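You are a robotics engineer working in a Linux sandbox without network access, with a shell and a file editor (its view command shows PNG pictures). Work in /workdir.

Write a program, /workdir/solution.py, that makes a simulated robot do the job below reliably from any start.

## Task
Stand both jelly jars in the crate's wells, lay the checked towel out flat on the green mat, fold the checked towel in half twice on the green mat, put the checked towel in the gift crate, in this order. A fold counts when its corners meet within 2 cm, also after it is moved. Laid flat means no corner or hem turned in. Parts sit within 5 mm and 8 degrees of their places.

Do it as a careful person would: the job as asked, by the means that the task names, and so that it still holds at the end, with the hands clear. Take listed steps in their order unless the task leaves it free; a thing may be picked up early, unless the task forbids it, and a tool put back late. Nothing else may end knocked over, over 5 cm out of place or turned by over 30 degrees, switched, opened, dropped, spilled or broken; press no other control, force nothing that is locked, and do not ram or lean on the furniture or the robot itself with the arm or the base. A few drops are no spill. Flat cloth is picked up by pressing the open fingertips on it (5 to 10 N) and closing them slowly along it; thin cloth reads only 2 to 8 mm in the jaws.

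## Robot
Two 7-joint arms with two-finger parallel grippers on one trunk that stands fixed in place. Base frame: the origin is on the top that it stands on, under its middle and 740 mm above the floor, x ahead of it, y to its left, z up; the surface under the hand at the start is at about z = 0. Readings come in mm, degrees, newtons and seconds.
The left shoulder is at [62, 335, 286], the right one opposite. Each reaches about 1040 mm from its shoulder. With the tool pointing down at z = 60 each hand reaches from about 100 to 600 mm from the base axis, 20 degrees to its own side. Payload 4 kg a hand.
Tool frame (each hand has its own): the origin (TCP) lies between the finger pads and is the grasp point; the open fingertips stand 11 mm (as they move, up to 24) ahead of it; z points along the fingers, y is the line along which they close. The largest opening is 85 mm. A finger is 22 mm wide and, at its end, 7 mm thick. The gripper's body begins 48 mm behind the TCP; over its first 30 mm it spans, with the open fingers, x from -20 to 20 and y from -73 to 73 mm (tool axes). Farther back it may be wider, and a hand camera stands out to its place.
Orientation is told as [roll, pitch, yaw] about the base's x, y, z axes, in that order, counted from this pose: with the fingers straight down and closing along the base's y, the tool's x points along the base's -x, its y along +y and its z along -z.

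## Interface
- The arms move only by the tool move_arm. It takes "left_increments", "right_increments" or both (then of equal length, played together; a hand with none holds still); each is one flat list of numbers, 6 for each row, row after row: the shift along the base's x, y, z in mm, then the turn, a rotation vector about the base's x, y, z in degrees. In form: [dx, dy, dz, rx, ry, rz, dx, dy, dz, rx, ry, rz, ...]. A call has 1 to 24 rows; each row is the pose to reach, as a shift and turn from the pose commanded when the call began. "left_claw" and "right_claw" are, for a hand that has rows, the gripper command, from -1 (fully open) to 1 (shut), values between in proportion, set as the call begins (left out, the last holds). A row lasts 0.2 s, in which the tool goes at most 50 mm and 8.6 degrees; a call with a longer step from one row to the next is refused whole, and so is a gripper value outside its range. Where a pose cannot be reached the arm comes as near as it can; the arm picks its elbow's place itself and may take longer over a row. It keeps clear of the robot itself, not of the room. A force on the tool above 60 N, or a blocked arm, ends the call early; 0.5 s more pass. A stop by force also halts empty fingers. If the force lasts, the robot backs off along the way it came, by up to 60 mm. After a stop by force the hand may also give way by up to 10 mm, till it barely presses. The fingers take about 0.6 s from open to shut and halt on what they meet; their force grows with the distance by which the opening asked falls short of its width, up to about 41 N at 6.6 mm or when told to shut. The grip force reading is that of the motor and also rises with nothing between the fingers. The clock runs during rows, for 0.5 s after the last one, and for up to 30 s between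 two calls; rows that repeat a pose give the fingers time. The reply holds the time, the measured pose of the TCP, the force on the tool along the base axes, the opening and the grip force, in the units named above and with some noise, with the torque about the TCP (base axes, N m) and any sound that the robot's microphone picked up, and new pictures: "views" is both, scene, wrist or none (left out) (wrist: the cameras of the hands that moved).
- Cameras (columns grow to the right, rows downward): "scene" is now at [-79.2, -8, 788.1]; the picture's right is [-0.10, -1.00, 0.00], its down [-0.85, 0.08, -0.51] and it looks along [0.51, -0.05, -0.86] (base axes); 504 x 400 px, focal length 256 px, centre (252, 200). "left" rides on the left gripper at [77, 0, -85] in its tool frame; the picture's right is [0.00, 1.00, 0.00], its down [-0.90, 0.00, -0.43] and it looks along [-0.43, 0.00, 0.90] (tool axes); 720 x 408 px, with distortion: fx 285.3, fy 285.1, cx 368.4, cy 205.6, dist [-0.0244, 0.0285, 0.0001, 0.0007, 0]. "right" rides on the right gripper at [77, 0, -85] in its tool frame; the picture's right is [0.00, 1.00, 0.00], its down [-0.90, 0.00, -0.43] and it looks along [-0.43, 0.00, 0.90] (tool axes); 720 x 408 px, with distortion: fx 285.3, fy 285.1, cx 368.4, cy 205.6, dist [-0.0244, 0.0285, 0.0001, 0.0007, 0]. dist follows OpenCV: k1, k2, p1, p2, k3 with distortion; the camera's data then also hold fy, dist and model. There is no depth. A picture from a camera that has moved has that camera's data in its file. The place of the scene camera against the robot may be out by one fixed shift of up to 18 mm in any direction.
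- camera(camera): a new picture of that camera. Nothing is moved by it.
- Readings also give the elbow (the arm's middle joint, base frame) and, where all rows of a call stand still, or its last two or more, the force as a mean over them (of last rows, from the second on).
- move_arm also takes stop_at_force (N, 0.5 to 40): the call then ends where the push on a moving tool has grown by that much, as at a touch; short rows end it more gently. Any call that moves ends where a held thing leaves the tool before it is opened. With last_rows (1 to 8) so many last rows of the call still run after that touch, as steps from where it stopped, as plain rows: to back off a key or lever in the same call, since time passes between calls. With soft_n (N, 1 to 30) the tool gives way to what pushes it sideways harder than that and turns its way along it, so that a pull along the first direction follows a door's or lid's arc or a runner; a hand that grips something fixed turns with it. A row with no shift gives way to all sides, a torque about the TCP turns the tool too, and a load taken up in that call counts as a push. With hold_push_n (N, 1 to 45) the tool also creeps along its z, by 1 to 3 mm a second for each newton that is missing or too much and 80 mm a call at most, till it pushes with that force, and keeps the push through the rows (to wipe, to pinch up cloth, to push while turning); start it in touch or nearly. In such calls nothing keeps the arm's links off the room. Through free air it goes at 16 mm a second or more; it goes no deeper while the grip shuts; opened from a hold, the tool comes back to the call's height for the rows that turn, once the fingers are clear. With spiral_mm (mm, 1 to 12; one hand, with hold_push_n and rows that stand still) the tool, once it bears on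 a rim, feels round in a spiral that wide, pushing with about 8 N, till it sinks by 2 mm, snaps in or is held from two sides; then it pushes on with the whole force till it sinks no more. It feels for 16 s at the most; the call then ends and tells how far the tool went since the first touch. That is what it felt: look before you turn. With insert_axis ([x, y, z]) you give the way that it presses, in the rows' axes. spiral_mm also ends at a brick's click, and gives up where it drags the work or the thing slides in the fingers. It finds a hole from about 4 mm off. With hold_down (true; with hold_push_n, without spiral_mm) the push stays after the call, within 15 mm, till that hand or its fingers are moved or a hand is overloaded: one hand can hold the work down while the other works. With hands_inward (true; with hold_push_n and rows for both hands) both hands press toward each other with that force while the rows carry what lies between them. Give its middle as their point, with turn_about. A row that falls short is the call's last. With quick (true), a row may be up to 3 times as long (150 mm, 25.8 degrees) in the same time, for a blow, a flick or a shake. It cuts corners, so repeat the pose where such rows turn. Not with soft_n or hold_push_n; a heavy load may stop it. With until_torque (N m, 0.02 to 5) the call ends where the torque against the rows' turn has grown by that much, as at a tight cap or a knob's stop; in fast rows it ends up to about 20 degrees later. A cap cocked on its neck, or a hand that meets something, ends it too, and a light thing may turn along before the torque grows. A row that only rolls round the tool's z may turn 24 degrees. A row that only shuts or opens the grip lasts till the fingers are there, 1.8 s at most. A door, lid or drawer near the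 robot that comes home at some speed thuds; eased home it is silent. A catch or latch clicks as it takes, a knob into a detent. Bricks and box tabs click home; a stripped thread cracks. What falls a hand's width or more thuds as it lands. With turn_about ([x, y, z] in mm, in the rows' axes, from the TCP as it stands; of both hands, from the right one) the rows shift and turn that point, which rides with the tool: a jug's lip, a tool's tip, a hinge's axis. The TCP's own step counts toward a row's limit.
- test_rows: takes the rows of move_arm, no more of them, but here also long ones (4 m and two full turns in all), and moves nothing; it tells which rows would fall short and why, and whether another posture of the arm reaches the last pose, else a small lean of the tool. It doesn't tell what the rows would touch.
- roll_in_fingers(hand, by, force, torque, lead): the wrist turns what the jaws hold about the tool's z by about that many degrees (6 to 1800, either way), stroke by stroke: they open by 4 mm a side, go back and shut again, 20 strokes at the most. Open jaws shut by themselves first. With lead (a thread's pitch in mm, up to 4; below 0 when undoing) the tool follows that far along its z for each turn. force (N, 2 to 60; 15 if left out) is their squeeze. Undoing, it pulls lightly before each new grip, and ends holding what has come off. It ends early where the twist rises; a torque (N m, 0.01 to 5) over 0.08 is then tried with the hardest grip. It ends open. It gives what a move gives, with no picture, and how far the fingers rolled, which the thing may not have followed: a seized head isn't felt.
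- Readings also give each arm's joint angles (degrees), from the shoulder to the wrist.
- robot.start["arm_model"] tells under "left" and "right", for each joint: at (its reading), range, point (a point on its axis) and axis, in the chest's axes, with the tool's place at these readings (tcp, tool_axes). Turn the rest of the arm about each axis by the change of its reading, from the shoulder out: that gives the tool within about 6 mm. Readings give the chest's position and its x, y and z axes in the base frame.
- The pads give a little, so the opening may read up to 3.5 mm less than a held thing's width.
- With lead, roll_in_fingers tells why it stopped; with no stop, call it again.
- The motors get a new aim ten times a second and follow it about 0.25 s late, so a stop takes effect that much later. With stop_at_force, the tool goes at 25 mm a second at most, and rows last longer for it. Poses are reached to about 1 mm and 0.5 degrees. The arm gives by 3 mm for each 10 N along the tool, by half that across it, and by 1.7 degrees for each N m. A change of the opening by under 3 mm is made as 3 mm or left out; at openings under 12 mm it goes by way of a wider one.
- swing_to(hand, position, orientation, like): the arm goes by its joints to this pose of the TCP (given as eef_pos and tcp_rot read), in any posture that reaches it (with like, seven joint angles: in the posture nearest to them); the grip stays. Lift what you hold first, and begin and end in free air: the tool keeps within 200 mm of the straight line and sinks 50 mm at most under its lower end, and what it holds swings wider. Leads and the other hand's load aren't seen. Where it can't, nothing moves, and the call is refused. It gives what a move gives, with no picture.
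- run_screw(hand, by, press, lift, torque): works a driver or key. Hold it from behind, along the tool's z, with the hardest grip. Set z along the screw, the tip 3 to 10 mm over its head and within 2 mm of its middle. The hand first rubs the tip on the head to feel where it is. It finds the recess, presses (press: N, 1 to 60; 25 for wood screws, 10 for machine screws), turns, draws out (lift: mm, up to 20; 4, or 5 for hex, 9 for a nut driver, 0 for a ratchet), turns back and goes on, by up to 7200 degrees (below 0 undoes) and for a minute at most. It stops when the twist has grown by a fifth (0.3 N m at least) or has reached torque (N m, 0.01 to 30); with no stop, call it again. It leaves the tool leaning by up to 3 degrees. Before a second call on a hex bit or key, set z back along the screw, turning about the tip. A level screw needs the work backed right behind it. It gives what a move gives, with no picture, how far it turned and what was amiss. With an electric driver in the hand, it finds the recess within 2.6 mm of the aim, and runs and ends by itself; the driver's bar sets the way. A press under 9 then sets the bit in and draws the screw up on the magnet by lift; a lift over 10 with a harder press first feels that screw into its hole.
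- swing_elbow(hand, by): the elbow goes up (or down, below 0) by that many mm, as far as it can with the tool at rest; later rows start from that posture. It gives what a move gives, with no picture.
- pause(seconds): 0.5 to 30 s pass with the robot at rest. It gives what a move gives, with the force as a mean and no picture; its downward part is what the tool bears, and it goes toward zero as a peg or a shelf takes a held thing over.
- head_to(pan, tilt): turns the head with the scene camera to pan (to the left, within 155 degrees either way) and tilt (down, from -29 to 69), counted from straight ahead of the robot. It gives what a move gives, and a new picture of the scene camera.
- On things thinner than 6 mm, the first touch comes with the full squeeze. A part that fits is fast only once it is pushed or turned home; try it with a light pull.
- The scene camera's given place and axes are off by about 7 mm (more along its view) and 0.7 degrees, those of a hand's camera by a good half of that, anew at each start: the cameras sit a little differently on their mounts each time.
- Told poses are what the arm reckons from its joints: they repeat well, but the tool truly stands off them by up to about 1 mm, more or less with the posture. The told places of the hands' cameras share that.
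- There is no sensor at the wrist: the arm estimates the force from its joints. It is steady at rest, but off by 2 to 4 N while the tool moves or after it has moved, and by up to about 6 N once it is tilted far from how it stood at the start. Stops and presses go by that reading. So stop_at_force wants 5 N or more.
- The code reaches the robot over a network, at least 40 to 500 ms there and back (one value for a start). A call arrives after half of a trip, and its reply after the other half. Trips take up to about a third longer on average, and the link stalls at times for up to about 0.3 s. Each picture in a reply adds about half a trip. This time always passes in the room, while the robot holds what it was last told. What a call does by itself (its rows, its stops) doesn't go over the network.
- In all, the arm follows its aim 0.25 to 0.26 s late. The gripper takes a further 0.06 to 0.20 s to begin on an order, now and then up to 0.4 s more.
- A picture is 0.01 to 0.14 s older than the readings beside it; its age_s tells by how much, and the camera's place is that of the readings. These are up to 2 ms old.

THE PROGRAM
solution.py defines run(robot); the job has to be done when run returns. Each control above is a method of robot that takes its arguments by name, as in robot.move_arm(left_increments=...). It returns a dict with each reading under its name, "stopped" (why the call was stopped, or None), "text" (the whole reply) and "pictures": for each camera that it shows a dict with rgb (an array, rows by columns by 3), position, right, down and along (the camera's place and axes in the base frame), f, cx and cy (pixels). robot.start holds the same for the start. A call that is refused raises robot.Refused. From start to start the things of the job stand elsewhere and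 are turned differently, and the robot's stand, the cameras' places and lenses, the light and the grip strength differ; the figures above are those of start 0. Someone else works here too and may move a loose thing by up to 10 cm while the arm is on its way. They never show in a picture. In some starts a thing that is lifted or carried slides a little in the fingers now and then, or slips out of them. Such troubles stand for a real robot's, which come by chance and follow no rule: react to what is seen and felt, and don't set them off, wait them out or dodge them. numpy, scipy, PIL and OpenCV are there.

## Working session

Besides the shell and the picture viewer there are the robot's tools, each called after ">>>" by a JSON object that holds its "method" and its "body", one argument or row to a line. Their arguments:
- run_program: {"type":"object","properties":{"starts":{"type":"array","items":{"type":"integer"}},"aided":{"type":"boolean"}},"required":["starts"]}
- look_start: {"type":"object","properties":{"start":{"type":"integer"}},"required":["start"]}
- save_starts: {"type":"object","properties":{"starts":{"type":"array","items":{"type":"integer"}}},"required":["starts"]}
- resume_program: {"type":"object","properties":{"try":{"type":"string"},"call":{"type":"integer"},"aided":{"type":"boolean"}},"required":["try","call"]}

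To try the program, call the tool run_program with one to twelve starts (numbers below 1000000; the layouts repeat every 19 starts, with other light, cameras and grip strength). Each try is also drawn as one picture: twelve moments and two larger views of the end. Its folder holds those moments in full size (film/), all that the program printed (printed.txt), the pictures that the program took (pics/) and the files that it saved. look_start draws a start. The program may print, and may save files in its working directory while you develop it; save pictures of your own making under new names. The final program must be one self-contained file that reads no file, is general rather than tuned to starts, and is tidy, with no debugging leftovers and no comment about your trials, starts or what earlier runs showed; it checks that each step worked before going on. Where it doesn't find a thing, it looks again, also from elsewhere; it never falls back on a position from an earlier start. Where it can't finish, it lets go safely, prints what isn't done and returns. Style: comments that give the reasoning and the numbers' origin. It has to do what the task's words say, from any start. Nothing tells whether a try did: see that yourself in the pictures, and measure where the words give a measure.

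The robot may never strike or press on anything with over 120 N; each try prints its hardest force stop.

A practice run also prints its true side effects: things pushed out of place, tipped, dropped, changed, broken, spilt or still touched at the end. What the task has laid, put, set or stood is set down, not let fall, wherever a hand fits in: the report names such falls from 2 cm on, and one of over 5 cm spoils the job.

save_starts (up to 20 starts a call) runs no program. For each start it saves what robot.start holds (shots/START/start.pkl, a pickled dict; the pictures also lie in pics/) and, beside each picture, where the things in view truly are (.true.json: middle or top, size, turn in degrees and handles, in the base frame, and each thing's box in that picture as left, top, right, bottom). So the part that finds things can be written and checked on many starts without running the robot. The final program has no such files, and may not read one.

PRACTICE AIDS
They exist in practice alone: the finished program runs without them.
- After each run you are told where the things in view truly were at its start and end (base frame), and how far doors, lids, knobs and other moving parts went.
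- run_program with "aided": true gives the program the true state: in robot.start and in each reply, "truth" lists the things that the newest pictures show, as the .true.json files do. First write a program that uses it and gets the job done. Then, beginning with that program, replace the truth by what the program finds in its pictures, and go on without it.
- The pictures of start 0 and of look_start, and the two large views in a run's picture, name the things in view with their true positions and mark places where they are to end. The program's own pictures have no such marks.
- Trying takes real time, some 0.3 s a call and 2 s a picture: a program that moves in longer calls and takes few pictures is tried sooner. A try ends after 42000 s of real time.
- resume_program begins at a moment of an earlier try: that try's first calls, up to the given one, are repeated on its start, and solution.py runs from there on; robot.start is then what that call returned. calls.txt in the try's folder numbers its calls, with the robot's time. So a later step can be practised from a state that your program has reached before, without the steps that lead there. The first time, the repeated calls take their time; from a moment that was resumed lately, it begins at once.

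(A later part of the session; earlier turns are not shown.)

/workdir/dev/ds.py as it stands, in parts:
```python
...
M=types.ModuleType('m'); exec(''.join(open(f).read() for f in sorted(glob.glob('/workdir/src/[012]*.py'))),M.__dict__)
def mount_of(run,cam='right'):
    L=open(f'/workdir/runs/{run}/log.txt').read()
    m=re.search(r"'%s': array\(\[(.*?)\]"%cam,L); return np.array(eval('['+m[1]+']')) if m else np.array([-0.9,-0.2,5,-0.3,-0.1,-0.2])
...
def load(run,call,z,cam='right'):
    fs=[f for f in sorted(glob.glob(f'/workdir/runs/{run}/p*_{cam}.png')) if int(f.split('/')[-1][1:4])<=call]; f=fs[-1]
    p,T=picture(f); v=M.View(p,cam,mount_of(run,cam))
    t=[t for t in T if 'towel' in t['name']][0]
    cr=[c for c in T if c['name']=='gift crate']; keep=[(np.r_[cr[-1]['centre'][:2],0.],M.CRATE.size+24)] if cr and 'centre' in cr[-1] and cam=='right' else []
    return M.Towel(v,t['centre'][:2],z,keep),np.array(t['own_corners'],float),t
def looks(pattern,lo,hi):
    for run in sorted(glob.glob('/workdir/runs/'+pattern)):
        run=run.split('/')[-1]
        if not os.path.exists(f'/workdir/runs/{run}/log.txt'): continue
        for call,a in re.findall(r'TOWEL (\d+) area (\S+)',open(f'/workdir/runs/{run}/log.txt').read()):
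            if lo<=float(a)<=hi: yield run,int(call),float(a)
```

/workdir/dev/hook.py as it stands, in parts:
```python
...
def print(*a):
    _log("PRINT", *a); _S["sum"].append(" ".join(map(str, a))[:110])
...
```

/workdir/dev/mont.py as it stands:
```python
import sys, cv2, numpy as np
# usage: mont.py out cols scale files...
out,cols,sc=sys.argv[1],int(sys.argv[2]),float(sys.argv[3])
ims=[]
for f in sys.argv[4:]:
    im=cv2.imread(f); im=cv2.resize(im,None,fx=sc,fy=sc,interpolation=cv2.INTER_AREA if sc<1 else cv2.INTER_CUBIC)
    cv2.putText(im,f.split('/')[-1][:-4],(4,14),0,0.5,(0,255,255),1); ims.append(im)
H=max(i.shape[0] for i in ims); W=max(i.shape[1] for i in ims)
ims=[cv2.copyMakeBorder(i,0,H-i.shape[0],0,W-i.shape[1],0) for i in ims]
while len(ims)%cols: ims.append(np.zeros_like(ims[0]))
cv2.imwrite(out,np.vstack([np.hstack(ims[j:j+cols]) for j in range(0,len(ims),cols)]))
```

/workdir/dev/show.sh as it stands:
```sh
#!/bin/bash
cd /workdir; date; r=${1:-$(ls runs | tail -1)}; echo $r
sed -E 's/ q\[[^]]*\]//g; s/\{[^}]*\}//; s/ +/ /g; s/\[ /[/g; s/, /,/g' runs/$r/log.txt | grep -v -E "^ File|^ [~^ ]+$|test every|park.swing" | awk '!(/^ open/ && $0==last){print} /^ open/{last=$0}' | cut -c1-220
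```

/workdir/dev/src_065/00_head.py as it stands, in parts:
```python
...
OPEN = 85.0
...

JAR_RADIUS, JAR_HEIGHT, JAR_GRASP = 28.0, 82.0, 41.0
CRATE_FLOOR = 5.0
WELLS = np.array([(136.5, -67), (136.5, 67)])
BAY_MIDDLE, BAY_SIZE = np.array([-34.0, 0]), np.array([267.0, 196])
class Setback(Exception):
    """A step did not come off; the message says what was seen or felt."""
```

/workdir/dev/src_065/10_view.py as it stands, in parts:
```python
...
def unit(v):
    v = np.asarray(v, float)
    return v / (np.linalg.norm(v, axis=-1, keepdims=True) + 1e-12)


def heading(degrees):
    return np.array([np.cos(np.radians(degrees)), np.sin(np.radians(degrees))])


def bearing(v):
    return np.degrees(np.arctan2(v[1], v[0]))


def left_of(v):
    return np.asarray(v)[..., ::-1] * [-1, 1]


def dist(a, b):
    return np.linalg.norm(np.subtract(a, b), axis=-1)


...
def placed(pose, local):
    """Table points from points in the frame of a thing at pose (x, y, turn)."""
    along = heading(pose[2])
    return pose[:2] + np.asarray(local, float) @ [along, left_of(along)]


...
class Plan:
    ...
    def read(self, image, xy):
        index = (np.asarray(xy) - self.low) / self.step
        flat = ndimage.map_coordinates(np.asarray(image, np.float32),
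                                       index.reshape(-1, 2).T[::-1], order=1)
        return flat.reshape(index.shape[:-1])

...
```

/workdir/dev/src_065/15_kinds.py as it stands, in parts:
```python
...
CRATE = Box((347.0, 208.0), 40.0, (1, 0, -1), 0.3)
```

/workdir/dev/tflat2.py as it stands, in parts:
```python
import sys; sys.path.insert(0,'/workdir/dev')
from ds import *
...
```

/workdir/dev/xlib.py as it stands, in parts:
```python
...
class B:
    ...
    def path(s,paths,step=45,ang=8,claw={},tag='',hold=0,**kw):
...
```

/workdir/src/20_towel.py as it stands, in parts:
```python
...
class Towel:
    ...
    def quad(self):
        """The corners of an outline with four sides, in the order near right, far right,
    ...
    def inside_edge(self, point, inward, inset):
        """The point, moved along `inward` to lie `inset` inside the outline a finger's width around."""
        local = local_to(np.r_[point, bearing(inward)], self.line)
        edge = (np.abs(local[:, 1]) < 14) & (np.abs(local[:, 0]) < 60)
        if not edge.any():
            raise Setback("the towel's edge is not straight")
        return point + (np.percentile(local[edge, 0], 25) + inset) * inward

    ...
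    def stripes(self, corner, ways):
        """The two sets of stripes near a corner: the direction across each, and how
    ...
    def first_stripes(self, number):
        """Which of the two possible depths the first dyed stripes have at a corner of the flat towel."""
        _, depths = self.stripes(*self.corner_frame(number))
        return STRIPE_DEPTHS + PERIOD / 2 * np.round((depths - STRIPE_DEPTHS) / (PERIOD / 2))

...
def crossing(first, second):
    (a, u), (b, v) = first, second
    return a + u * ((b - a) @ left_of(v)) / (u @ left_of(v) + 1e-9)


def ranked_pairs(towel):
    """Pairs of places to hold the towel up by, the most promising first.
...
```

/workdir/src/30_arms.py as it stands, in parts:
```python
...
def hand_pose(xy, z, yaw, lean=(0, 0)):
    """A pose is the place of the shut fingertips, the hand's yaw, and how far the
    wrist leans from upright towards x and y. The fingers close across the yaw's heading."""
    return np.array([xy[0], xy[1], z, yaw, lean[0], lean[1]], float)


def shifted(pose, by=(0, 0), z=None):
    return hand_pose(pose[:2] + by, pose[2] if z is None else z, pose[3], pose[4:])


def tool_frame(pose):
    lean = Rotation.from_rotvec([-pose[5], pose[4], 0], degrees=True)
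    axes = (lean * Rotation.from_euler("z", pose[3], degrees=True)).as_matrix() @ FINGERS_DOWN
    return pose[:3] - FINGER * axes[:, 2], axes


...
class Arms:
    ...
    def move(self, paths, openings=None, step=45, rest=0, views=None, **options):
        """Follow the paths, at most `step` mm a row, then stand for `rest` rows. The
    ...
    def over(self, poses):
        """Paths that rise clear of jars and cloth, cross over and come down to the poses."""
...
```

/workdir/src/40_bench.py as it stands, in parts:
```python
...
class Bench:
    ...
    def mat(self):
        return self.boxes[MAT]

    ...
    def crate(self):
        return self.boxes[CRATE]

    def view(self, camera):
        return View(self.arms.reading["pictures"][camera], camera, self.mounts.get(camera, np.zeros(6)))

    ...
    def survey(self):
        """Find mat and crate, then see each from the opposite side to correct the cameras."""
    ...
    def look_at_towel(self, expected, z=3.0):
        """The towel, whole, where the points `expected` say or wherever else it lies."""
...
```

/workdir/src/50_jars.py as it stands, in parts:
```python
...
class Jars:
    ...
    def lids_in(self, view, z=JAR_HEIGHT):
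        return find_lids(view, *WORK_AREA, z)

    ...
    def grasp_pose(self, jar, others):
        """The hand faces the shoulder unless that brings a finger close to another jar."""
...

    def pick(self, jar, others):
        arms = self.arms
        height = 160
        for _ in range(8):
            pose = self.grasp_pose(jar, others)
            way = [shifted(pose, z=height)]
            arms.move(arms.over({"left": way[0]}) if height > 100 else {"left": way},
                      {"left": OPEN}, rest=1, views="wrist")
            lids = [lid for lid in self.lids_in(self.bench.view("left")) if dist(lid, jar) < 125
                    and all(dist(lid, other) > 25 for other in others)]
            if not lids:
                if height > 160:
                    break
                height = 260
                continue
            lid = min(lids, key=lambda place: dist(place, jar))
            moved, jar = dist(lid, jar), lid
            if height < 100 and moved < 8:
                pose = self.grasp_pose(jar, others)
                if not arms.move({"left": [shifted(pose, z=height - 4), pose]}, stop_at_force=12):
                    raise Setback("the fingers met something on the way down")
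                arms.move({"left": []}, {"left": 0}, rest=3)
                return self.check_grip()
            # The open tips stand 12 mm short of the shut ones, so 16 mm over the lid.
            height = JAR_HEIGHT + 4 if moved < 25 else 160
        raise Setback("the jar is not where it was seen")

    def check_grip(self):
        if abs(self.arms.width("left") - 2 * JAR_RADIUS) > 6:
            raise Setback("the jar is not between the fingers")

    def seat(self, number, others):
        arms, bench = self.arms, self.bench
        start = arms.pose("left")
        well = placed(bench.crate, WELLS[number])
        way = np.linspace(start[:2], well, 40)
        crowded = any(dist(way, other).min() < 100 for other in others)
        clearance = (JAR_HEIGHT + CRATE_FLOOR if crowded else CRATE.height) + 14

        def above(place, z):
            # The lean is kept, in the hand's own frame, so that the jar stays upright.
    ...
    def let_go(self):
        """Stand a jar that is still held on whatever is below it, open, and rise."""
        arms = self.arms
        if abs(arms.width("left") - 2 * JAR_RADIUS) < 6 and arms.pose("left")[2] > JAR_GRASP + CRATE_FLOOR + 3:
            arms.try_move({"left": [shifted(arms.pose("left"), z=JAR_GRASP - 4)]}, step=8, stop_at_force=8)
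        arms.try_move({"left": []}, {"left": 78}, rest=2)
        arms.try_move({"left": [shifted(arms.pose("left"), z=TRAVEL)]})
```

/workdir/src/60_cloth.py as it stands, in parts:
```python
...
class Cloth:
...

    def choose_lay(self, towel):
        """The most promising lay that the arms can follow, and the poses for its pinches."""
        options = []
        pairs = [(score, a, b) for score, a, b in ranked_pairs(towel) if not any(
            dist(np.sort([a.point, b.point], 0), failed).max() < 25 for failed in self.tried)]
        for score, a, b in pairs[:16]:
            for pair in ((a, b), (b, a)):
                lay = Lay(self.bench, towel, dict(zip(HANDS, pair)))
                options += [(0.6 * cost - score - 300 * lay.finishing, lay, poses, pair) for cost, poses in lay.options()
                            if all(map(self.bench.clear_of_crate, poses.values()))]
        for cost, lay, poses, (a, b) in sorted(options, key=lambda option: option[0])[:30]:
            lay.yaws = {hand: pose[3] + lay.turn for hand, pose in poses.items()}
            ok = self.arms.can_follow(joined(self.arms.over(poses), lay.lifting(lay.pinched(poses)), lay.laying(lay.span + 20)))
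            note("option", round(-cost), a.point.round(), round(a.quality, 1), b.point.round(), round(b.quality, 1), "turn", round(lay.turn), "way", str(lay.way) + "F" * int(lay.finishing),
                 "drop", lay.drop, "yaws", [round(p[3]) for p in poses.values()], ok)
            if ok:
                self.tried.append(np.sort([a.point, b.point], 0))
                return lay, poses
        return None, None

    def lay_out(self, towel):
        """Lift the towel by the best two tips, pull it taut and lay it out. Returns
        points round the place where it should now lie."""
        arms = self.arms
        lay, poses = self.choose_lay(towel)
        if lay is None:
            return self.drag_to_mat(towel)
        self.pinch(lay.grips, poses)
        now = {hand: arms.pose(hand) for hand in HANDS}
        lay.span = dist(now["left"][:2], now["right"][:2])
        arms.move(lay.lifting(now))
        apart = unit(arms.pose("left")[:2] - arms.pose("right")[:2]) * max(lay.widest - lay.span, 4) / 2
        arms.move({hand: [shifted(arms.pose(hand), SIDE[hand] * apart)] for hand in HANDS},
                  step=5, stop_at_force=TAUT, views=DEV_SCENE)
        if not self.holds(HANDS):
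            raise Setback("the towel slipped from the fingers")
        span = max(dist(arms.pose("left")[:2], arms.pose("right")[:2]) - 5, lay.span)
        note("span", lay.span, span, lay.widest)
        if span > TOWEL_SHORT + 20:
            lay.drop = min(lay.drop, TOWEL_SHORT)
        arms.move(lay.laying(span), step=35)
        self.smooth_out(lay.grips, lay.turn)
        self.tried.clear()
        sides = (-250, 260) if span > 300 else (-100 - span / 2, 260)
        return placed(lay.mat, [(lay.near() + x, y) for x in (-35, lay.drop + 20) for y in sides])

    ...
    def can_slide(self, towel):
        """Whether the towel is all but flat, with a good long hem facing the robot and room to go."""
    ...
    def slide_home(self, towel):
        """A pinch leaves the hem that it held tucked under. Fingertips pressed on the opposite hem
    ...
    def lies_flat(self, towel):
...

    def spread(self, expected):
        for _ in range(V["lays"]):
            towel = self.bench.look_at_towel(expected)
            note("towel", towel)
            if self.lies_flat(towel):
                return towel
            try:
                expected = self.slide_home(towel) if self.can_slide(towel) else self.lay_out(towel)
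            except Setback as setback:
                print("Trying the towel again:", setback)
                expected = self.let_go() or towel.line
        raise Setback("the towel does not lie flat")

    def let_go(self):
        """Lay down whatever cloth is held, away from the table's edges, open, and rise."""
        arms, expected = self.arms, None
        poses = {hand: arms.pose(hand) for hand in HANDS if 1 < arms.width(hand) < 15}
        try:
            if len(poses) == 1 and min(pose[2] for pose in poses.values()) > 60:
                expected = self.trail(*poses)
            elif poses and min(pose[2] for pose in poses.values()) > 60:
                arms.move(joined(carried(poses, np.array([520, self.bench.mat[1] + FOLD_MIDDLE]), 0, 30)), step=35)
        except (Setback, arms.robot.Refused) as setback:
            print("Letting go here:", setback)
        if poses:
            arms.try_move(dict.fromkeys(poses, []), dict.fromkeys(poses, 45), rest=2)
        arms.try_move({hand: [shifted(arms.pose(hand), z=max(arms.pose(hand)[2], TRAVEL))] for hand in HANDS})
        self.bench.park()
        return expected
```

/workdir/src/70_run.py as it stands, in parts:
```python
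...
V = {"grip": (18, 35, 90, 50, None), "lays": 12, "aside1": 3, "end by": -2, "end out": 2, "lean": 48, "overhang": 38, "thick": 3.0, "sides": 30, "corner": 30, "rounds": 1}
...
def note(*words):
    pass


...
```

```bash
cd /workdir; dev/show.sh 072_start212 | sed -n '1,52p' | cut -c1-190; cat runs/072_start212/printed.txt | head -20; ls runs/072_start212
```

```text
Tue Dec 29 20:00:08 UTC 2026
072_start212
3 look.try_move t 13.5 l:[420.8 269.8 341.7 -0. 22. -0.1] F[0.0,0.0,0.0] w85.2 r:[421. -269.6 341.4 0. 21.9 0.1] F[1.2,-1.0,0.3] w85.2 
4 look.try_move t 19.7 l:[400.9 223.8 292.4 159.7 -4.7 0. ] F[0.4,1.0,1.2] w85.2 r:[402. -272.3 292.4 -159.4 -4.8 0.1] F[0.0,0.3,0.2] w85.2 
5 look.try_move t 21.6 l:[388.6 194.6 262. 180.3 -8. -0.2] F[0.4,1.0,-0.3] w85.2 r:[390.6 -273.9 262.9 -180. -8. 0.1] F[1.0,0.4,0.3] w85.2 
NOTE survey [np.float64(131.0),np.float64(89.0)] [283.4 -220.1 -0.2] [303.3 185.7 -0.2] -297.90019730697423
6 look.try_move t 26.5 l:[400.7 244.9 298.2 180.1 -11.9 0.1] F[-0.4,0.2,-0.4] w85.2 r:[419.5 -380.5 259.2 -90. 0. -0.1] F[1.5,1.3,-0.4] w85.2 
7 look.try_move t 31.4 l:[330. 337.1 310.8 89.9 0. 10. ] F[0.1,-0.9,0.4] w85.2 r:[420.1 -380.2 260. -90. -0. -0. ] F[1.5,-0.2,0.4] w85.2 
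8 stand_both.pick t 36.3 l:[415.3 348.2 159.6 182.1 -0.1 -0. ] F[-0.6,-0.6,1.1] w85.2 
9 stand_both.pick t 38.0 l:[413.3 348.2 85.9 182.1 -0.1 -0. ] F[-0.1,0.4,0.5] w85.2 
10 stand_both.pick t 40.9 l:[414. 348.1 41. 182.1 -0.1 -0. ] F[0.1,0.2,0.7] w85.2 
11 stand_both.pick t 42.8 l:[414.1 348.4 41.1 182.1 -0.1 -0. ] F[0.7,-0.5,0.2] w56.0 
12 stand_both.seat t 43.9 l:[413.8 348.8 95.3 182.1 0.1 0. ] F[0.8,-0.4,-2.5] w56.0 
13 stand_both.seat t 46.0 l:[439.4 118.2 97.6 180. -0.1 -0.3] F[-3.2,1.9,7.7] w52.8 
14 stand_both.seat t 47.2 l:[439.5 118.4 97.6 179.7 -0.1 0. ] F[-5.4,3.4,16.1] w52.8 
15 stand_both.seat t 48.4 STOP stopped in row 2 (left hand): the force on the tool changed l:[439.5 117.6 97.7 179.6 0.1 0.2] F[-1.4,1.1,2.8] w52.8 
16 stand_both.seat t 49.3 l:[439.9 117.9 97.6 179.5 0. 0.2] F[-6.1,0.4,12.7] w52.8 
17 stand_both.seat t 50.4 l:[440. 117.9 97.6 179.7 -1.1 0.3] F[-0.3,0.5,17.3] w52.8 
18 stand_both.seat t 51.6 STOP stopped in row 2 (left hand): the force on the tool changed l:[438.7 119. 97.7 179.8 -0.5 -0.1] F[-1.6,0.4,2.2] w52.8 
19 stand_both.seat t 52.5 l:[438.4 119.1 97.6 179.8 -0.5 -0.1] F[1.4,1.3,10.1] w52.8 
20 stand_both.seat t 53.7 l:[438.5 118.9 97.6 179.8 0.5 -0.3] F[-7.4,3.0,20.9] w52.8 
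21 stand_both.seat t 54.9 STOP stopped in row 2 (left hand): the force on the tool changed l:[439. 118.8 97.7 179.8 0.5 -0.1] F[-1.6,0.2,2.3] w52.8 
22 stand_both.seat t 55.8 l:[442.5 118.1 97.5 179.3 0. 0.2] F[-6.7,-0.7,13.0] w52.8 
23 stand_both.seat t 57.9 l:[414.8 349.2 90.4 182.2 -0.4 -0.2] F[0.4,-1.3,-2.6] w52.0 
PRINT Trying a jar again: the jar does not go into its well
24 let_go.try_move t 60.1 STOP stopped in row 5 (left hand): the force on the tool changed l:[416.5 349.6 64.7 182.2 -0.4 -0. ] F[0.1,0.6,-2.8] w51.6 
25 let_go.try_move t 61.8 l:[415.4 349.4 64.7 182.2 -0.4 -0. ] F[0.9,0.5,0.6] w78.4 
26 let_go.try_move t 63.0 l:[416. 349.4 140.5 182.2 -0.6 -0.1] F[0.0,-0.1,-0.6] w78.4 
27 look.try_move t 65.5 l:[401.1 245. 297.5 180.1 -11.7 0.4] F[0.2,0.9,0.0] w85.2 r:[420. -380.5 260.1 -90. -0. -0. ] F[1.7,-0.5,0.5] w85.2 
28 look.try_move t 70.4 l:[329.3 337.5 310.2 89.9 -0.3 9.9] F[-1.0,-0.5,0.4] w85.2 r:[420.2 -379.1 260.1 -90. -0. -0. ] F[1.6,-0.3,1.3] w85.2 
29 stand_both.pick t 75.3 l:[416.3 351. 160. 182.7 0.2 0.1] F[-0.2,0.0,-0.5] w85.2 
30 stand_both.pick t 77.0 l:[411.9 349.8 86.4 182.4 -0.2 0.1] F[0.2,0.4,0.3] w85.2 
31 stand_both.pick t 79.5 l:[412.7 349.1 260. 182.3 -0.2 0.1] F[0.7,0.4,-1.0] w85.2 
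32 stand_both.pick t 81.6 l:[413.7 350.3 85.9 182.3 0.1 -0.4] F[0.4,0.1,0.9] w85.2 
33 stand_both.pick t 84.1 l:[412.9 349.6 260.2 182.3 0.2 0.1] F[0.0,0.8,0.6] w85.2 
34 stand_both.pick t 86.2 l:[413.7 350.1 85.5 182.6 0.1 0.1] F[-0.6,0.0,0.7] w85.2 
35 stand_both.pick t 88.7 l:[413.3 349.3 260.7 182.6 -0.2 0.1] F[0.1,-0.5,0.6] w85.2 
36 stand_both.pick t 90.8 l:[413.8 349.9 86.2 182.1 -0.2 -0.4] F[0.8,-0.3,0.4] w85.2 
PRINT Trying a jar again: the jar is not where it was seen
37 let_go.try_move t 92.7 l:[413.6 350. 85.9 182.1 -0.3 -0.4] F[0.6,0.0,0.4] w78.4 
38 let_go.try_move t 93.9 l:[414. 349.8 140. 182.1 -0.4 -0.4] F[-0.1,-0.5,0.5] w78.4 
39 look.try_move t 96.5 l:[384.1 342.8 298.4 180.3 -11.6 0.3] F[0.5,0.4,-0.7] w85.2 r:[420.1 -380.2 260. -90. -0. -0. ] F[1.1,-0.5,1.6] w85.2 
40 stand_both.pick t 99.8 l:[305.9 413.2 159.8 197.5 1.8 0.4] F[1.3,0.4,0.8] w85.2 
41 stand_both.pick t 101.5 l:[304. 410.8 86. 197.5 2.1 1. ] F[0.0,-0.4,1.0] w85.2 
42 stand_both.pick t 104.5 l:[303.2 411.2 40.6 197.5 2.1 0.4] F[-0.5,0.7,1.3] w85.2 
43 stand_both.pick t 106.4 l:[303.8 411.2 40.5 197.5 1.8 0.5] F[1.2,-0.2,1.1] w55.6 
44 stand_both.seat t 107.9 l:[304. 411.3 142.2 197.5 1.8 0.5] F[0.5,0.4,-2.5] w55.6 
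45 stand_both.seat t 110.8 l:[454.9 220.3 141.3 196.2 1.8 0.6] F[0.1,0.6,-1.8] w55.6 
46 stand_both.seat t 112.1 l:[455.2 219.6 92.3 196.7 1.6 0.1] F[0.1,0.4,-1.6] w55.6 
47 stand_both.seat t 115.1 STOP stopped in row 7 (left hand): the force on the tool changed l:[454.8 219.3 45.6 196.3 1.8 0.6] F[-0.9,-0.6,-2.0] w55.6 
48 let_go.try_move t 117.6 l:[454.9 217.9 45.6 196.3 1.8 0.6] F[-0.7,-0.9,-0.1] w78.0 
49 let_go.try_move t 119.1 l:[454.6 218.1 140.7 196.3 1.8 0.6] F[0.1,0.0,0.7] w78.0 
k3 | Trying a jar again: the jar does not go into its well | Trying a jar again: the jar is not where it was seen | 0.20 | 0.54 | 0.83 | 0.85 | 0.76 | 0.80 | 0.85 | 0.82 | 0.82 | Trying the towel again: the towel slipped from the fingers | 0.37 | 0.53 | Trying the towel again: the towel slipped from the fingers | 0.38 | Not done: the towel does not lie flat | sim 665s wall 4145s
calls.txt
film
film.png
log.txt
p003_try_move_left.json
p003_try_move_left.png
p003_try_move_right.json
p003_try_move_right.png
p005_try_move_left.json
p005_try_move_left.png
p005_try_move_right.json
p005_try_move_right.png
p006_try_move_left.json
p006_try_move_left.png
p006_try_move_right.json
p006_try_move_right.png
p007_try_move_left.json
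p007_try_move_left.png
p007_try_move_right.json
p007_try_move_right.png
p008_pick_left.json
p008_pick_left.png
p009_pick_left.json
p009_pick_left.png
p027_try_move_left.json
p027_try_move_left.png
p027_try_move_right.json
p027_try_move_right.png
p028_try_move_left.json
p028_try_move_left.png
p028_try_move_right.json
p028_try_move_right.png
p029_pick_left.json
p029_pick_left.png
p030_pick_left.json
p030_pick_left.png
p031_pick_left.json
p031_pick_left.png
p032_pick_left.json
p032_pick_left.png
p033_pick_left.json
p033_pick_left.png
p034_pick_left.json
p034_pick_left.png
p035_pick_left.json
p035_pick_left.png
p036_pick_left.json
p036_pick_left.png
p039_try_move_left.json
p039_try_move_left.png
p039_try_move_right.json
p039_try_move_right.png
p040_pick_left.json
p040_pick_left.png
p041_pick_left.json
p041_pick_left.png
p050_try_move_left.json
p050_try_move_left.png
p050_try_move_right.json
p050_try_move_right.png
p052_try_move_left.json
p052_try_move_left.png
p052_try_move_right.json
p052_try_move_right.png
p067_smooth_out_left.json
p067_smooth_out_left.png
p067_smooth_out_right.json
p067_smooth_out_right.png
p069_try_move_left.json
p069_try_move_left.png
p069_try_move_right.json
p069_try_move_right.png
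p071_try_move_left.json
p071_try_move_left.png
p071_try_move_right.json
p071_try_move_right.png
p085_smooth_out_left.json
p085_smooth_out_left.png
p085_smooth_out_right.json
p085_smooth_out_right.png
p087_try_move_left.json
p087_try_move_left.png
p087_try_move_right.json
p087_try_move_right.png
p101_smooth_out_left.json
p101_smooth_out_left.png
p101_smooth_out_right.json
p101_smooth_out_right.png
p103_try_move_left.json
p103_try_move_left.png
p103_try_move_right.json
p103_try_move_right.png
p118_smooth_out_left.json
p118_smooth_out_left.png
p118_smooth_out_right.json
p118_smooth_out_right.png
p120_try_move_left.json
p120_try_move_left.png
p120_try_move_right.json
p120_try_move_right.png
p135_smooth_out_left.json
p135_smooth_out_left.png
p135_smooth_out_right.json
p135_smooth_out_right.png
p137_try_move_left.json
p137_try_move_left.png
p137_try_move_right.json
p137_try_move_right.png
p152_smooth_out_left.json
p152_smooth_out_left.png
p152_smooth_out_right.json
p152_smooth_out_right.png
p154_try_move_left.json
p154_try_move_left.png
p154_try_move_right.json
p154_try_move_right.png
p168_smooth_out_left.json
p168_smooth_out_left.png
p168_smooth_out_right.json
p168_smooth_out_right.png
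p170_try_move_left.json
p170_try_move_left.png
p170_try_move_right.json
p170_try_move_right.png
p185_smooth_out_left.json
p185_smooth_out_left.png
p185_smooth_out_right.json
p185_smooth_out_right.png
p187_try_move_left.json
p187_try_move_left.png
p187_try_move_right.json
p187_try_move_right.png
p206_try_move_left.json
p206_try_move_left.png
p206_try_move_right.json
p206_try_move_right.png
p221_smooth_out_left.json
p221_smooth_out_left.png
p221_smooth_out_right.json
p221_smooth_out_right.png
p223_try_move_left.json
p223_try_move_left.png
p223_try_move_right.json
p223_try_move_right.png
p225_try_move_left.json
p225_try_move_left.png
p225_try_move_right.json
p225_try_move_right.png
p244_try_move_left.json
p244_try_move_left.png
p244_try_move_right.json
p244_try_move_right.png
p258_smooth_out_left.json
p258_smooth_out_left.png
p258_smooth_out_right.json
p258_smooth_out_right.png
pics
printed.txt
solution.py
t01_054.png
t02_072.png
t03_088.png
t04_104.png
t05_121.png
t06_138.png
t07_155.png
t08_171.png
t09_188.png
t10_207.png
t11_226.png
t12_245.png
```

```bash
cd /workdir; for r in $(ls runs | grep -E "^(005|006|036|037|066|072)"); do [ -f runs/$r/log.txt ] && echo $r $(grep -E "^[0-9]+ stand_both.(seat|pick) " runs/$r/log.txt | grep -v "left_claw': -1" | sed -E 's/.*l:\[ *[-0-9.]+ +[-0-9.]+ +([-0-9.]+).* w([0-9.]+).*/\1:\2/' | awk -F: '$2<80{printf "%.0f:%s ",$1,$2}'); done
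```

```text
005_start0
005_start1
005_start10
005_start11
005_start14
005_start15
005_start3
005_start4
005_start5
005_start6
005_start7
005_start9
006_start0 41:55.0 96:55.0 96:55.0 93:55.0 78:55.0 47:55.0 40:55.8 95:55.8 94:15.2 41:55.0 95:55.0 95:55.0 93:55.0 78:55.0 46:55.0
006_start1 41:55.7 95:55.7 95:55.7 93:55.7 81:55.7 46:55.7 42:55.2 95:55.2 96:55.2 94:55.2 81:55.2 72:55.2
006_start10 41:54.8 95:54.8 95:54.8 93:54.8 46:54.8 46:76.4 140:76.4 41:55.6 95:55.6 96:55.6 93:55.6 81:55.6 73:55.6
006_start11 41:55.6 96:55.6 95:55.6 93:55.6 80:55.6 46:55.6 41:55.9 95:55.9 95:55.9 94:55.9 81:55.9 71:55.9
006_start14 41:55.1 142:55.1 142:54.8 92:54.8 87:54.8 83:54.8 89:54.8 84:54.8 82:54.8 90:54.8 83:54.8 79:54.8 139:54.8 53:54.8 41:54.8 143:54.8 142:54.8 94:54.8 81:54.8 79:54.8 90:54.8 80:54.8 78:54.8 89:54.8 79:54.8 77:54.8 140:54.8 51:54.8 40:54.8 142:54.8 141:54.8 93:54.8 81:54.8 46:54.8 41:56.0 95:56.0 95:56.0 92:56.0
006_start15 41:55.7 95:55.7 95:54.8 93:54.8 85:54.8 51:54.8 41:55.2 95:55.2 95:55.2 93:55.2 80:54.8 78:54.8 91:54.8 82:54.8 77:54.8 90:54.8 80:54.8 72:54.8
006_start3 41:56.1 96:56.1 95:56.1 94:56.1 81:56.1 67:56.1 40:55.5 95:55.5 94:55.5 96:55.5
006_start4 42:55.3 94:55.3 96:55.3 94:55.3 82:55.3 72:54.7 90:54.7 75:54.7 65:54.7 41:56.0 95:56.0 100:56.0
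006_start5 41:55.2 95:55.2 96:55.2 94:55.2 78:55.2 46:55.2 41:55.5 95:55.5 95:55.5 92:55.5 80:55.5 46:55.5
006_start6 41:56.1 95:56.1 95:56.1 93:56.1 80:56.1 46:56.1 41:56.1 96:56.1 95:0.0 41:55.7 95:55.7 95:54.8 93:54.8 89:54.8 86:54.8 90:54.8 86:54.8 79:54.8
006_start7 41:55.7 95:55.7 94:55.7 94:55.7 80:55.7 70:55.7 41:54.7 95:54.7 95:54.7
006_start9 42:54.8 96:54.8 96:54.8 93:54.8 81:54.8 47:54.8 41:56.1 95:56.1 95:56.1 92:56.1 80:56.1 76:56.1 90:56.1 77:56.1 66:56.1
036_start0
036_start1
036_start10
036_start11
036_start14
036_start18
036_start2
036_start3
036_start4
036_start5
036_start7
036_start9
037_start0
037_start1
037_start10
037_start11
037_start14
037_start18
037_start2
037_start3
037_start4
037_start5
037_start7
037_start9
066_start190 41:55.2 95:55.2 96:55.2 93:55.2 46:55.2 41:54.8 96:54.8 95:54.8 93:54.8 46:54.8
066_start191 42:55.6 95:55.6 95:55.6 93:55.6 46:55.6 41:55.2 95:55.2 94:55.2 94:55.2 46:55.2
066_start192 42:55.3 95:55.3 96:54.9 93:54.9 52:54.9 41:55.3 95:54.9 95:53.5 93:52.5 62:52.5
066_start193 41:56.1 95:56.1 94:56.1 94:56.1 46:56.1 41:55.4 96:55.4 95:55.4 93:55.4 46:55.4
066_start194 42:55.2 96:55.2 96:55.2 94:55.2 47:55.2 41:55.9 95:55.9 95:55.9 93:55.9 46:55.9
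066_start195 41:55.2 95:55.2 95:55.2 93:55.2 46:55.2 41:55.6 95:55.6 94:55.6 93:55.6 46:55.6
066_start198
066_start199 42:55.1 96:55.1 95:55.1 94:55.1 47:55.1 42:56.2 96:56.2 95:56.2 95:56.2 47:56.2
066_start200
066_start201
066_start204 41:55.6 95:55.6 94:55.6 93:55.6 46:55.6 41:55.9 96:55.9 95:55.9 93:55.9 46:55.9
066_start206
072_start209
072_start210 41:55.6 143:55.6 142:55.6 93:55.6 46:55.6 42:55.2 96:55.2 96:55.2 94:55.2 47:55.2
072_start212 41:56.0 95:56.0 98:52.8 98:52.8 98:52.8 98:52.8 98:52.8 98:52.8 98:52.8 98:52.8 98:52.8 98:52.8 90:52.0 40:55.6 142:55.6 141:55.6 92:55.6 46:55.6
072_start213 41:55.1 95:55.1 94:55.1 93:55.1 46:55.1 41:55.9 96:55.9 94:55.9 94:55.9 46:55.9
072_start215 41:55.6 95:55.6 94:55.6 93:55.6 46:55.6 41:56.0 96:56.0 94:56.0 93:56.0 46:56.0
072_start217 42:55.5 95:55.5 96:55.5 93:55.5 47:55.5 41:55.2 96:55.2 95:55.2 94:55.2 46:55.2
072_start218 42:55.3 95:55.3 95:55.3 94:55.3 46:55.3 41:56.0 95:56.0 94:56.0 92:56.0 46:56.0
072_start219 41:54.8 95:54.8 95:54.8 93:54.8 46:54.8 42:55.6 94:55.6 97:55.6 94:55.6 46:55.6
072_start220 41:55.6 95:55.6 96:55.6 93:55.6 46:55.6 42:55.6 96:55.6 94:55.6 95:55.6 46:55.6
072_start221 42:55.7 96:55.7 95:55.7 94:55.7 47:55.7 42:55.2 95:0.0 42:54.7 96:54.7 95:54.7 94:54.7 47:54.7
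072_start223 41:55.2 143:55.2 141:55.2 94:55.2 46:55.2 41:56.1 96:56.1 94:56.1 93:56.1 46:56.1
072_start225 41:54.7 95:54.7 94:54.7 93:54.7 46:54.7 42:54.7 96:54.7 96:54.7 94:54.7 54:54.7
```

```bash
cd /workdir; python3 - <<'E'
s=open('/workdir/src/50_jars.py').read()
old=s[s.index('    def pick(self'):s.index('    def let_go')]
new='''    def pick(self, jar, others):
        """Come down over the jar by stages and look at each, as it may have been moved."""
        arms = self.arms
        # The open tips stand 12 mm short of the shut ones, so at `close` they are 16 mm over the lid.
        high, near, close = 260, 160, JAR_HEIGHT + 4
        height, dazzled = near, False
        for _ in range(9):
            pose = shifted(self.grasp_pose(jar, others), z=height)
            arms.move({"left": [pose]} if height == close else arms.over({"left": pose}),
                      {"left": OPEN}, rest=1, views="wrist")
            lids = [lid for lid in self.lids_in(self.bench.view("left")) if dist(lid, jar) < 125
                    and all(dist(lid, other) > 25 for other in others)]
            if not lids:
                if height == high:
                    break
                # From close by, glare can hide the lid; the next look tells if it is still there.
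                height, dazzled = (near, True) if height == close else (high, dazzled)
                continue
            lid = min(lids, key=lambda place: dist(place, jar))
            moved, jar = dist(lid, jar), lid
            if moved < 8 and (height == close or dazzled):
                return self.grasp(self.grasp_pose(jar, others))
            height = close if moved < 25 else near
        raise Setback("the jar is not where it was seen")

    def grasp(self, pose):
        self.arms.move({"left": [shifted(pose, z=JAR_HEIGHT + 2)]})
        if not self.arms.move({"left": [pose]}, stop_at_force=12):
            raise Setback("the fingers met something on the way down")
        self.arms.move({"left": []}, {"left": 0}, rest=3)
        self.check_grip()

    def holds(self):
        return abs(self.arms.width("left") - 2 * JAR_RADIUS) < 7

    def check_grip(self):
        if not self.holds():
            raise Setback("the jar is not between the fingers")

    def seat(self, number, others):
        arms, bench = self.arms, self.bench
        start, width = arms.pose("left"), arms.width("left")
        well = placed(bench.crate, WELLS[number])
        way = np.linspace(start[:2], well, 40)
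        crowded = any(dist(way, other).min() < 75 for other in others)
        clearance = (JAR_HEIGHT + CRATE_FLOOR if crowded else CRATE.height) + JAR_SLIDE

        def above(place, z):
            # The lean is kept, in the hand's own frame, so that the jar stays upright.
            turn = 180 + bench.crate[2] - start[3]
            pivot = np.array([0, 0, turn])
            grip = placed(pivot, start[:2] - tool_frame(start)[0][:2])
            return hand_pose(place + grip, start[2] + z, start[3] + turn, placed(pivot, start[4:]))

        arms.move({"left": [shifted(start, z=start[2] + clearance)]}, step=30)
        self.check_grip()
        arms.move({"left": [above(well, clearance)]}, step=25)
        # The jaws centre the jar across the well, but along the fingers it may sit askew.
        for nudge in (0, -3.5, 3.5):
            self.check_grip()
            aim = well + nudge * heading(bench.crate[2])
            arms.move({"left": [above(aim, CRATE.height + JAR_SLIDE)]}, rest=1)
            arms.move({"left": [above(aim, CRATE_FLOOR - 8)]}, step=8, stop_at_force=8)
            # The jar is narrower at the top, so the jaws tell when it has slid down in them.
            slid = arms.width("left") < width - 1.5
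            if arms.pose("left")[2] - start[2] < CRATE.height - (3 if slid else 17):
                return
            arms.move({"left": [above(aim, CRATE.height + JAR_SLIDE)]})
        arms.move({"left": [above(well, clearance), shifted(start, z=start[2] + clearance)]}, step=25)
        raise Setback("the jar does not go into its well")

'''
s=s.replace(old,new)
s=s.replace("""        if abs(arms.width("left") - 2 * JAR_RADIUS) < 6 and arms.pose("left")[2] > JAR_GRASP + CRATE_FLOOR + 3:
""","""        if self.holds() and arms.pose("left")[2] > JAR_GRASP + CRATE_FLOOR + 3:
""")
open('/workdir/src/50_jars.py','w').write(s)
s=open('/workdir/src/00_head.py').read()
s=s.replace("JAR_RADIUS, JAR_HEIGHT, JAR_GRASP = 28.0, 82.0, 41.0\n","JAR_RADIUS, JAR_HEIGHT, JAR_GRASP = 28.0, 82.0, 41.0\nJAR_SLIDE = 30.0\n")
open('/workdir/src/00_head.py','w').write(s)

s=open('/workdir/src/60_cloth.py').read()
s=s.replace('''    def choose_lay(self, towel):
        """The most promising lay that the arms can follow, and the poses for its pinches."""
        options = []
        pairs = [(score, a, b) for score, a, b in ranked_pairs(towel) if not any(
            dist(np.sort([a.point, b.point], 0), failed).max() < 25 for failed in self.tried)]
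''','''    def choose_lay(self, towel, anew):
        """The most promising lay that the arms can follow, and the poses for its pinches. A
        lay leaves the held side across the mat, so to begin `anew` is to take a side along it."""
        options = []
        pairs = [(score, a, b) for score, a, b in ranked_pairs(towel) if not any(
            dist(np.sort([a.point, b.point], 0), failed).max() < 25 for failed in self.tried)]
        if anew:
            pairs = [(score, a, b) for score, a, b in pairs
                     if abs(unit(b.point - a.point) @ heading(self.bench.mat[2])) > 0.8] or pairs
''')
s=s.replace('''    def lay_out(self, towel):''','''    def lay_out(self, towel, anew):''').replace("self.choose_lay(towel)","self.choose_lay(towel, anew)")
old=s[s.index('    def spread(self'):s.index('    def let_go')]
new='''    def spread(self, expected):
        """Lay the towel out until it is flat on the mat. A fold that runs straight down
        from the hands can survive any number of lays, so without progress another side is taken."""
        best, idle = 0, 0
        for _ in range(V["lays"]):
            towel = self.bench.look_at_towel(expected)
            note("towel", towel)
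            if self.lies_flat(towel):
                return towel
            best, idle = (towel.area, 0) if towel.area > 1.03 * best else (best, idle + 1)
            try:
                if self.can_slide(towel):
                    expected = self.slide_home(towel)
                else:
                    anew = idle >= 3
                    if anew: note("anew")
                    best = 0 if anew else best
                    expected = self.lay_out(towel, anew)
            except Setback as setback:
                print("Trying the towel again:", setback)
                expected, best = self.let_go() or towel.line, 0
        raise Setback("the towel does not lie flat")

'''
s=s.replace(old,new)
open('/workdir/src/60_cloth.py','w').write(s)
E
cat dev/w1.py; dev/show.sh 068_start7 | head -40; cat runs/067_start7/calls.txt | head -5
```

```text
def _run(robot):
    arms, bench, cloth, folder = begin(robot)
    folder.fold_lengthwise()
    folder.fold_across()
    DEV_CHECK(40)
    folder.stow()
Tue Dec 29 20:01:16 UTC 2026
068_start7
TOWEL 0 area 0.45 open 0.5 top 16.0 own [[441,-170,7],[444,-173,10],[446,-591,-24],[439,-589,-25]] d03 420 d12 419 d01 5 d23 7 dmax 422
NOTE overhang 35.79625283837578 rim [381.2 -570.5] end [373. -170.4]
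3 fold_across t 214.5 l:[432.4 475.9 300.1 90.1 -0. 0.2] F[-0.6,-0.8,0.8] w85.2 r:[381.6 -589.7 21.7 -178.5 1.3 -48.1] F[1.5,1.2,1.7] w76.3 
4 fold_across t 216.3 r:[380.5 -544.8 -25.4 -179.1 0.8 -47.8] F[0.7,-0.6,2.2] w76.3 
 open 0.5 top 16.0 own [[441,-170,7],[444,-173,10],[446,-590,-24],[439,-588,-25]] d03 419 d12 418 d01 5 d23 7 dmax 421
5 fold_across t 218.7 r:[380.8 -547.8 22.2 -178.8 0.9 -48.1] F[1.2,0.2,0.0] w76.3 
 open 0.5 top 20.0 own [[441,-170,7],[444,-173,10],[436,-596,-14],[432,-595,-14]] d03 426 d12 424 d01 5 d23 4 dmax 427
6 fold_across t 219.7 r:[380.5 -560.6 19.4 -178.8 0.9 -48.1] F[1.5,2.4,0.5] w50.4 
7 fold_across t 220.7 r:[381.5 -570.5 11.4 -178.8 0.9 -48.1] F[1.6,1.9,1.3] w24.5 
8 fold_across t 222.1 r:[381.3 -580.5 4.7 -179. 1.1 -47.8] F[1.1,0.4,2.8] w2.9 
 open 0.5 top 20.0 own [[441,-170,7],[444,-173,10],[440,-602,2],[433,-598,-4]] d03 428 d12 429 d01 5 d23 10 dmax 432
9 fold_across t 226.1 r:[375.6 -301.7 140.6 -178.8 -0.6 16.1] F[-1.7,-0.3,1.0] w2.4 
 open 0.28 top 158.0 own [[441,-170,7],[444,-173,10],[439,-281,152],[432,-289,149]] d03 185 d12 178 d01 5 d23 11 dmax 185
10 fold_across t 229.1 r:[374. -198.4 14.4 -178.9 -0.7 38.4] F[-1.2,-1.4,9.1] w2.9 
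 open 0.26 top 29.0 own [[441,-170,5],[444,-173,9],[436,-171,13],[429,-181,16]] d03 20 d12 9 d01 6 d23 13 dmax 20
11 fold_across t 230.3 r:[373.4 -205.8 16.8 -178.8 -0.7 37.4] F[-1.1,1.7,0.5] w24.0 
12 fold_across t 232.4 r:[373. -168.8 18.6 -178.8 -0.6 37.9] F[-1.6,-0.9,3.1] w24.0 
 open 0.27 top 20.0 own [[441,-170,4],[444,-173,8],[436,-170,8],[433,-178,11]] d03 13 d12 9 d01 6 d23 9 dmax 13
13 fold_across t 234.4 r:[374.1 -167.1 140.5 -179. -0.9 38.1] F[-0.5,-0.6,1.0] w24.0 
15 look.try_move t 238.4 l:[420.3 149.5 260. 89.7 0.1 -0.1] F[0.3,0.6,0.7] w85.2 r:[301.7 -282. 217.8 -179.8 -11.9 0.2] F[1.2,0.3,0.2] w85.2 
TOWEL 16 area 0.24 open 0.27 top 20.0 own [[441,-170,4],[444,-173,8],[436,-170,8],[433,-178,11]] d03 13 d12 9 d01 6 d23 9 dmax 13
NOTE quad [[306.0,-387.0],[452.0,-386.0],[444.0,-167.0],[294.0,-175.0]] sides [146.7 219.7 150.3 211.7] lacking [1.5 4.2 7.2 4.3] area 0.974
NOTE tops [435. -178.7]
17 look.try_move t 248.3 l:[400.1 195.7 298. 180.1 -12.1 -0. ] F[-0.9,-0.3,-0.3] w85.2 r:[420.4 -429.4 259.5 -90. 0.1 0.1] F[0.1,1.3,1.8] w85.2 
19 test right hand would fall short: row 12,13 (row 12: the arm would meet the other arm; short by 22.0 mm and 5.0 degrees; another posture of the arm reaches the last pose)
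Traceback (most recent call last):
<run_path>.Setback: the arms cannot follow the fold

1 2.4 s move_arm
2 8.4 s move_arm
3 10.4 s move_arm
4 11.2 s test_rows
5 14.9 s move_arm
```

```bash
cd /workdir; cat > /tmp/a.py <<'E'
import sys; sys.path.insert(0,'/workdir/dev')
from ds import *
ims=[]
for run,call,a in list(looks('0[67]*',0.43,0.5)):
    L=open(f'/workdir/runs/{run}/log.txt').read()
    pre=L[:L.index(f'TOWEL {call} ')]
    if 'release' not in pre[-900:]: continue
    t,c,tr=load(run,call,6.0)
    q=t.quad(); nr,fr,fl,nl=q; along=M.unit(fl-fr); back=M.left_of(along)
    c=c[np.argsort(c[:,1])]; R,Lf=c[:2],c[2:]
    out=[]
    for y0,pair in ((fr+40*along,R),(fl-25*along,Lf)):
        far=t.inside_edge(y0,back,0); near=t.inside_edge(y0+148*back,-back,0)
        out.append((pair[:,0].round(), round(far[0]-pair[:,0].max(),1), round(far[0]-pair[:,0].mean(),1), round(pair[:,0].mean()-near[0],1)))
    end=t.inside_edge(fl+74*back,-along,0)
    print(run,call,'R',*out[0],'L',*out[1],'| end y',round(end[1]-Lf[:,1].mean(),1),Lf[:,1],'skew',round(M.bearing(along)-90,1))
E
python3 /tmp/a.py
```

```text
067_start7 18 R [446. 439.] 4.0 7.5 138.8 L [444. 441.] 2.3 3.8 142.5 | end y 0.8 [-173. -170.] skew 0.3
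072_start210 166 R [434. 433.] 11.1 11.6 134.6 L [450. 446.] 0.1 2.1 145.6 | end y -1.0 [-121. -120.] skew -1.1
072_start213 155 R [442. 445.] 2.5 4.0 142.1 L [444. 441.] 1.2 2.7 144.7 | end y 2.9 [-170. -168.] skew 0.3
072_start215 107 R [442. 440.] 5.8 6.8 139.5 L [446. 442.] 0.2 2.2 142.5 | end y 2.0 [-122. -121.] skew 0.2
072_start217 160 R [445. 444.] 5.3 5.8 141.8 L [444. 442.] 0.4 1.4 142.8 | end y 2.3 [-223. -218.] skew 0.8
072_start218 161 R [447. 439.] -1.6 2.4 143.8 L [444. 446.] 0.8 1.8 146.1 | end y 1.8 [-121. -119.] skew -0.4
072_start219 108 R [446. 443.] 1.5 3.0 142.0 L [444. 444.] 4.3 4.3 140.8 | end y 2.5 [-225. -219.] skew 0.1
072_start221 189 R [443. 443.] 4.6 4.6 140.6 L [442. 442.] 1.7 1.7 140.8 | end y 3.3 [-125. -122.] skew 0.5
072_start225 134 R [392. 385.] 1.0 4.5 141.3 L [394. 394.] 1.4 1.4 144.3 | end y -0.3 [-173. -170.] skew -0.3
```

```bash
cd /workdir; cat > /tmp/a.py <<'E'
import sys; sys.path.insert(0,'/workdir/dev')
from ds import *
for run,call,a in list(looks('0[67]*',0.43,0.5)):
    L=open(f'/workdir/runs/{run}/log.txt').read()
    pre=L[:L.index(f'TOWEL {call} ')]
    if 'release' not in pre[-900:] or run[:3]=='067': continue
    flat=int(re.findall(r'TOWEL (\d+) ',pre)[-1]); fs=load(run,flat,3.0)[0].first_stripes(0)
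    t,c,tr=load(run,call,6.0)
    mat=np.array(re.findall(r'NOTE survey.*?\] \[(.*?)\]',L)[0].split(),float); edge=float(re.findall(r'NOTE survey.* (\S+)',L)[0])
    nr,fr,fl,nl=t.quad(); end=(fl+nl)/2; along=M.unit(end-(nr+fr)/2); back=M.left_of(along)
    rim=M.crossing((end,along),(M.placed(mat,(0,edge+2)),M.heading(mat[2])))
    n,d=t.stripes(rim-56*back,np.array([along,back]))
    c=c[np.argsort(c[:,1])]
    n2,d2=t.stripes(end-56*back,np.array([-along,back]))
    print(run,fs%36,'by length',round(436-M.dist(rim,end),1),'by lattice',round((fs[0]-d[0]-10)%36+10,1),'left end lattice',round((d2[0]-fs[0]-18+8)%36-8,1),'x',rim[0].round(1),c[:2,0].mean(),end[0].round(1),c[2:,0].mean(),'edge true?',round(mat[1]+edge+2,1),c[:2,1:].tolist(), round(M.bearing(n[0])-90,1),round(M.bearing(-n2[0])-90,1))
E
python3 /tmp/a.py; python3 dev/mont.py view/m.png 2 1 $(ls runs/072_start215/film/* | tail -2)
```

```text
072_start210 [29.  13.5] by length 38.1 by lattice 37.9 left end lattice 3.5 x 369.3 433.5 375.9 448.0 edge true? -518.0 [[-543.0, -23.0], [-541.0, -25.0]] -1.9 -1.9
072_start213 [11.  13.5] by length 34.7 by lattice 34.6 left end lattice 3.5 x 373.6 443.5 370.7 442.5 edge true? -568.7 [[-585.0, -28.0], [-583.0, -21.0]] 0.9 -0.1
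072_start215 [11.  31.5] by length 39.1 by lattice 38.6 left end lattice 3.1 x 373.1 441.0 372.8 444.0 edge true? -517.8 [[-540.0, -26.0], [-534.0, -30.0]] -1.0 -0.5
072_start217 [11.  31.5] by length 35.6 by lattice 39.5 left end lattice 5.9 x 375.3 444.5 371.3 443.0 edge true? -620.1 [[-639.0, -26.0], [-637.0, -25.0]] -1.4 -0.4
072_start218 [11.  13.5] by length 36.3 by lattice 34.6 left end lattice 1.7 x 370.4 443.0 372.4 445.0 edge true? -517.6 [[-542.0, -19.0], [-536.0, -33.0]] 0.7 0.2
072_start219 [29.  13.5] by length 35.0 by lattice 35.7 left end lattice 3.9 x 373.7 444.5 373.9 444.0 edge true? -620.4 [[-638.0, -25.0], [-634.0, -29.0]] -0.5 -1.0
072_start221 [11.  31.5] by length 42.3 by lattice 36.6 left end lattice 0.3 x 373.5 443.0 371.0 442.0 edge true? -517.1 [[-543.0, -24.0], [-538.0, -30.0]] 0.9 -0.6
072_start225 [11.  31.5] by length 38.9 by lattice 38.0 left end lattice 2.1 x 318.8 388.5 321.6 394.0 edge true? -569.0 [[-587.0, -32.0], [-583.0, -30.0]] -0.4 -0.9
```

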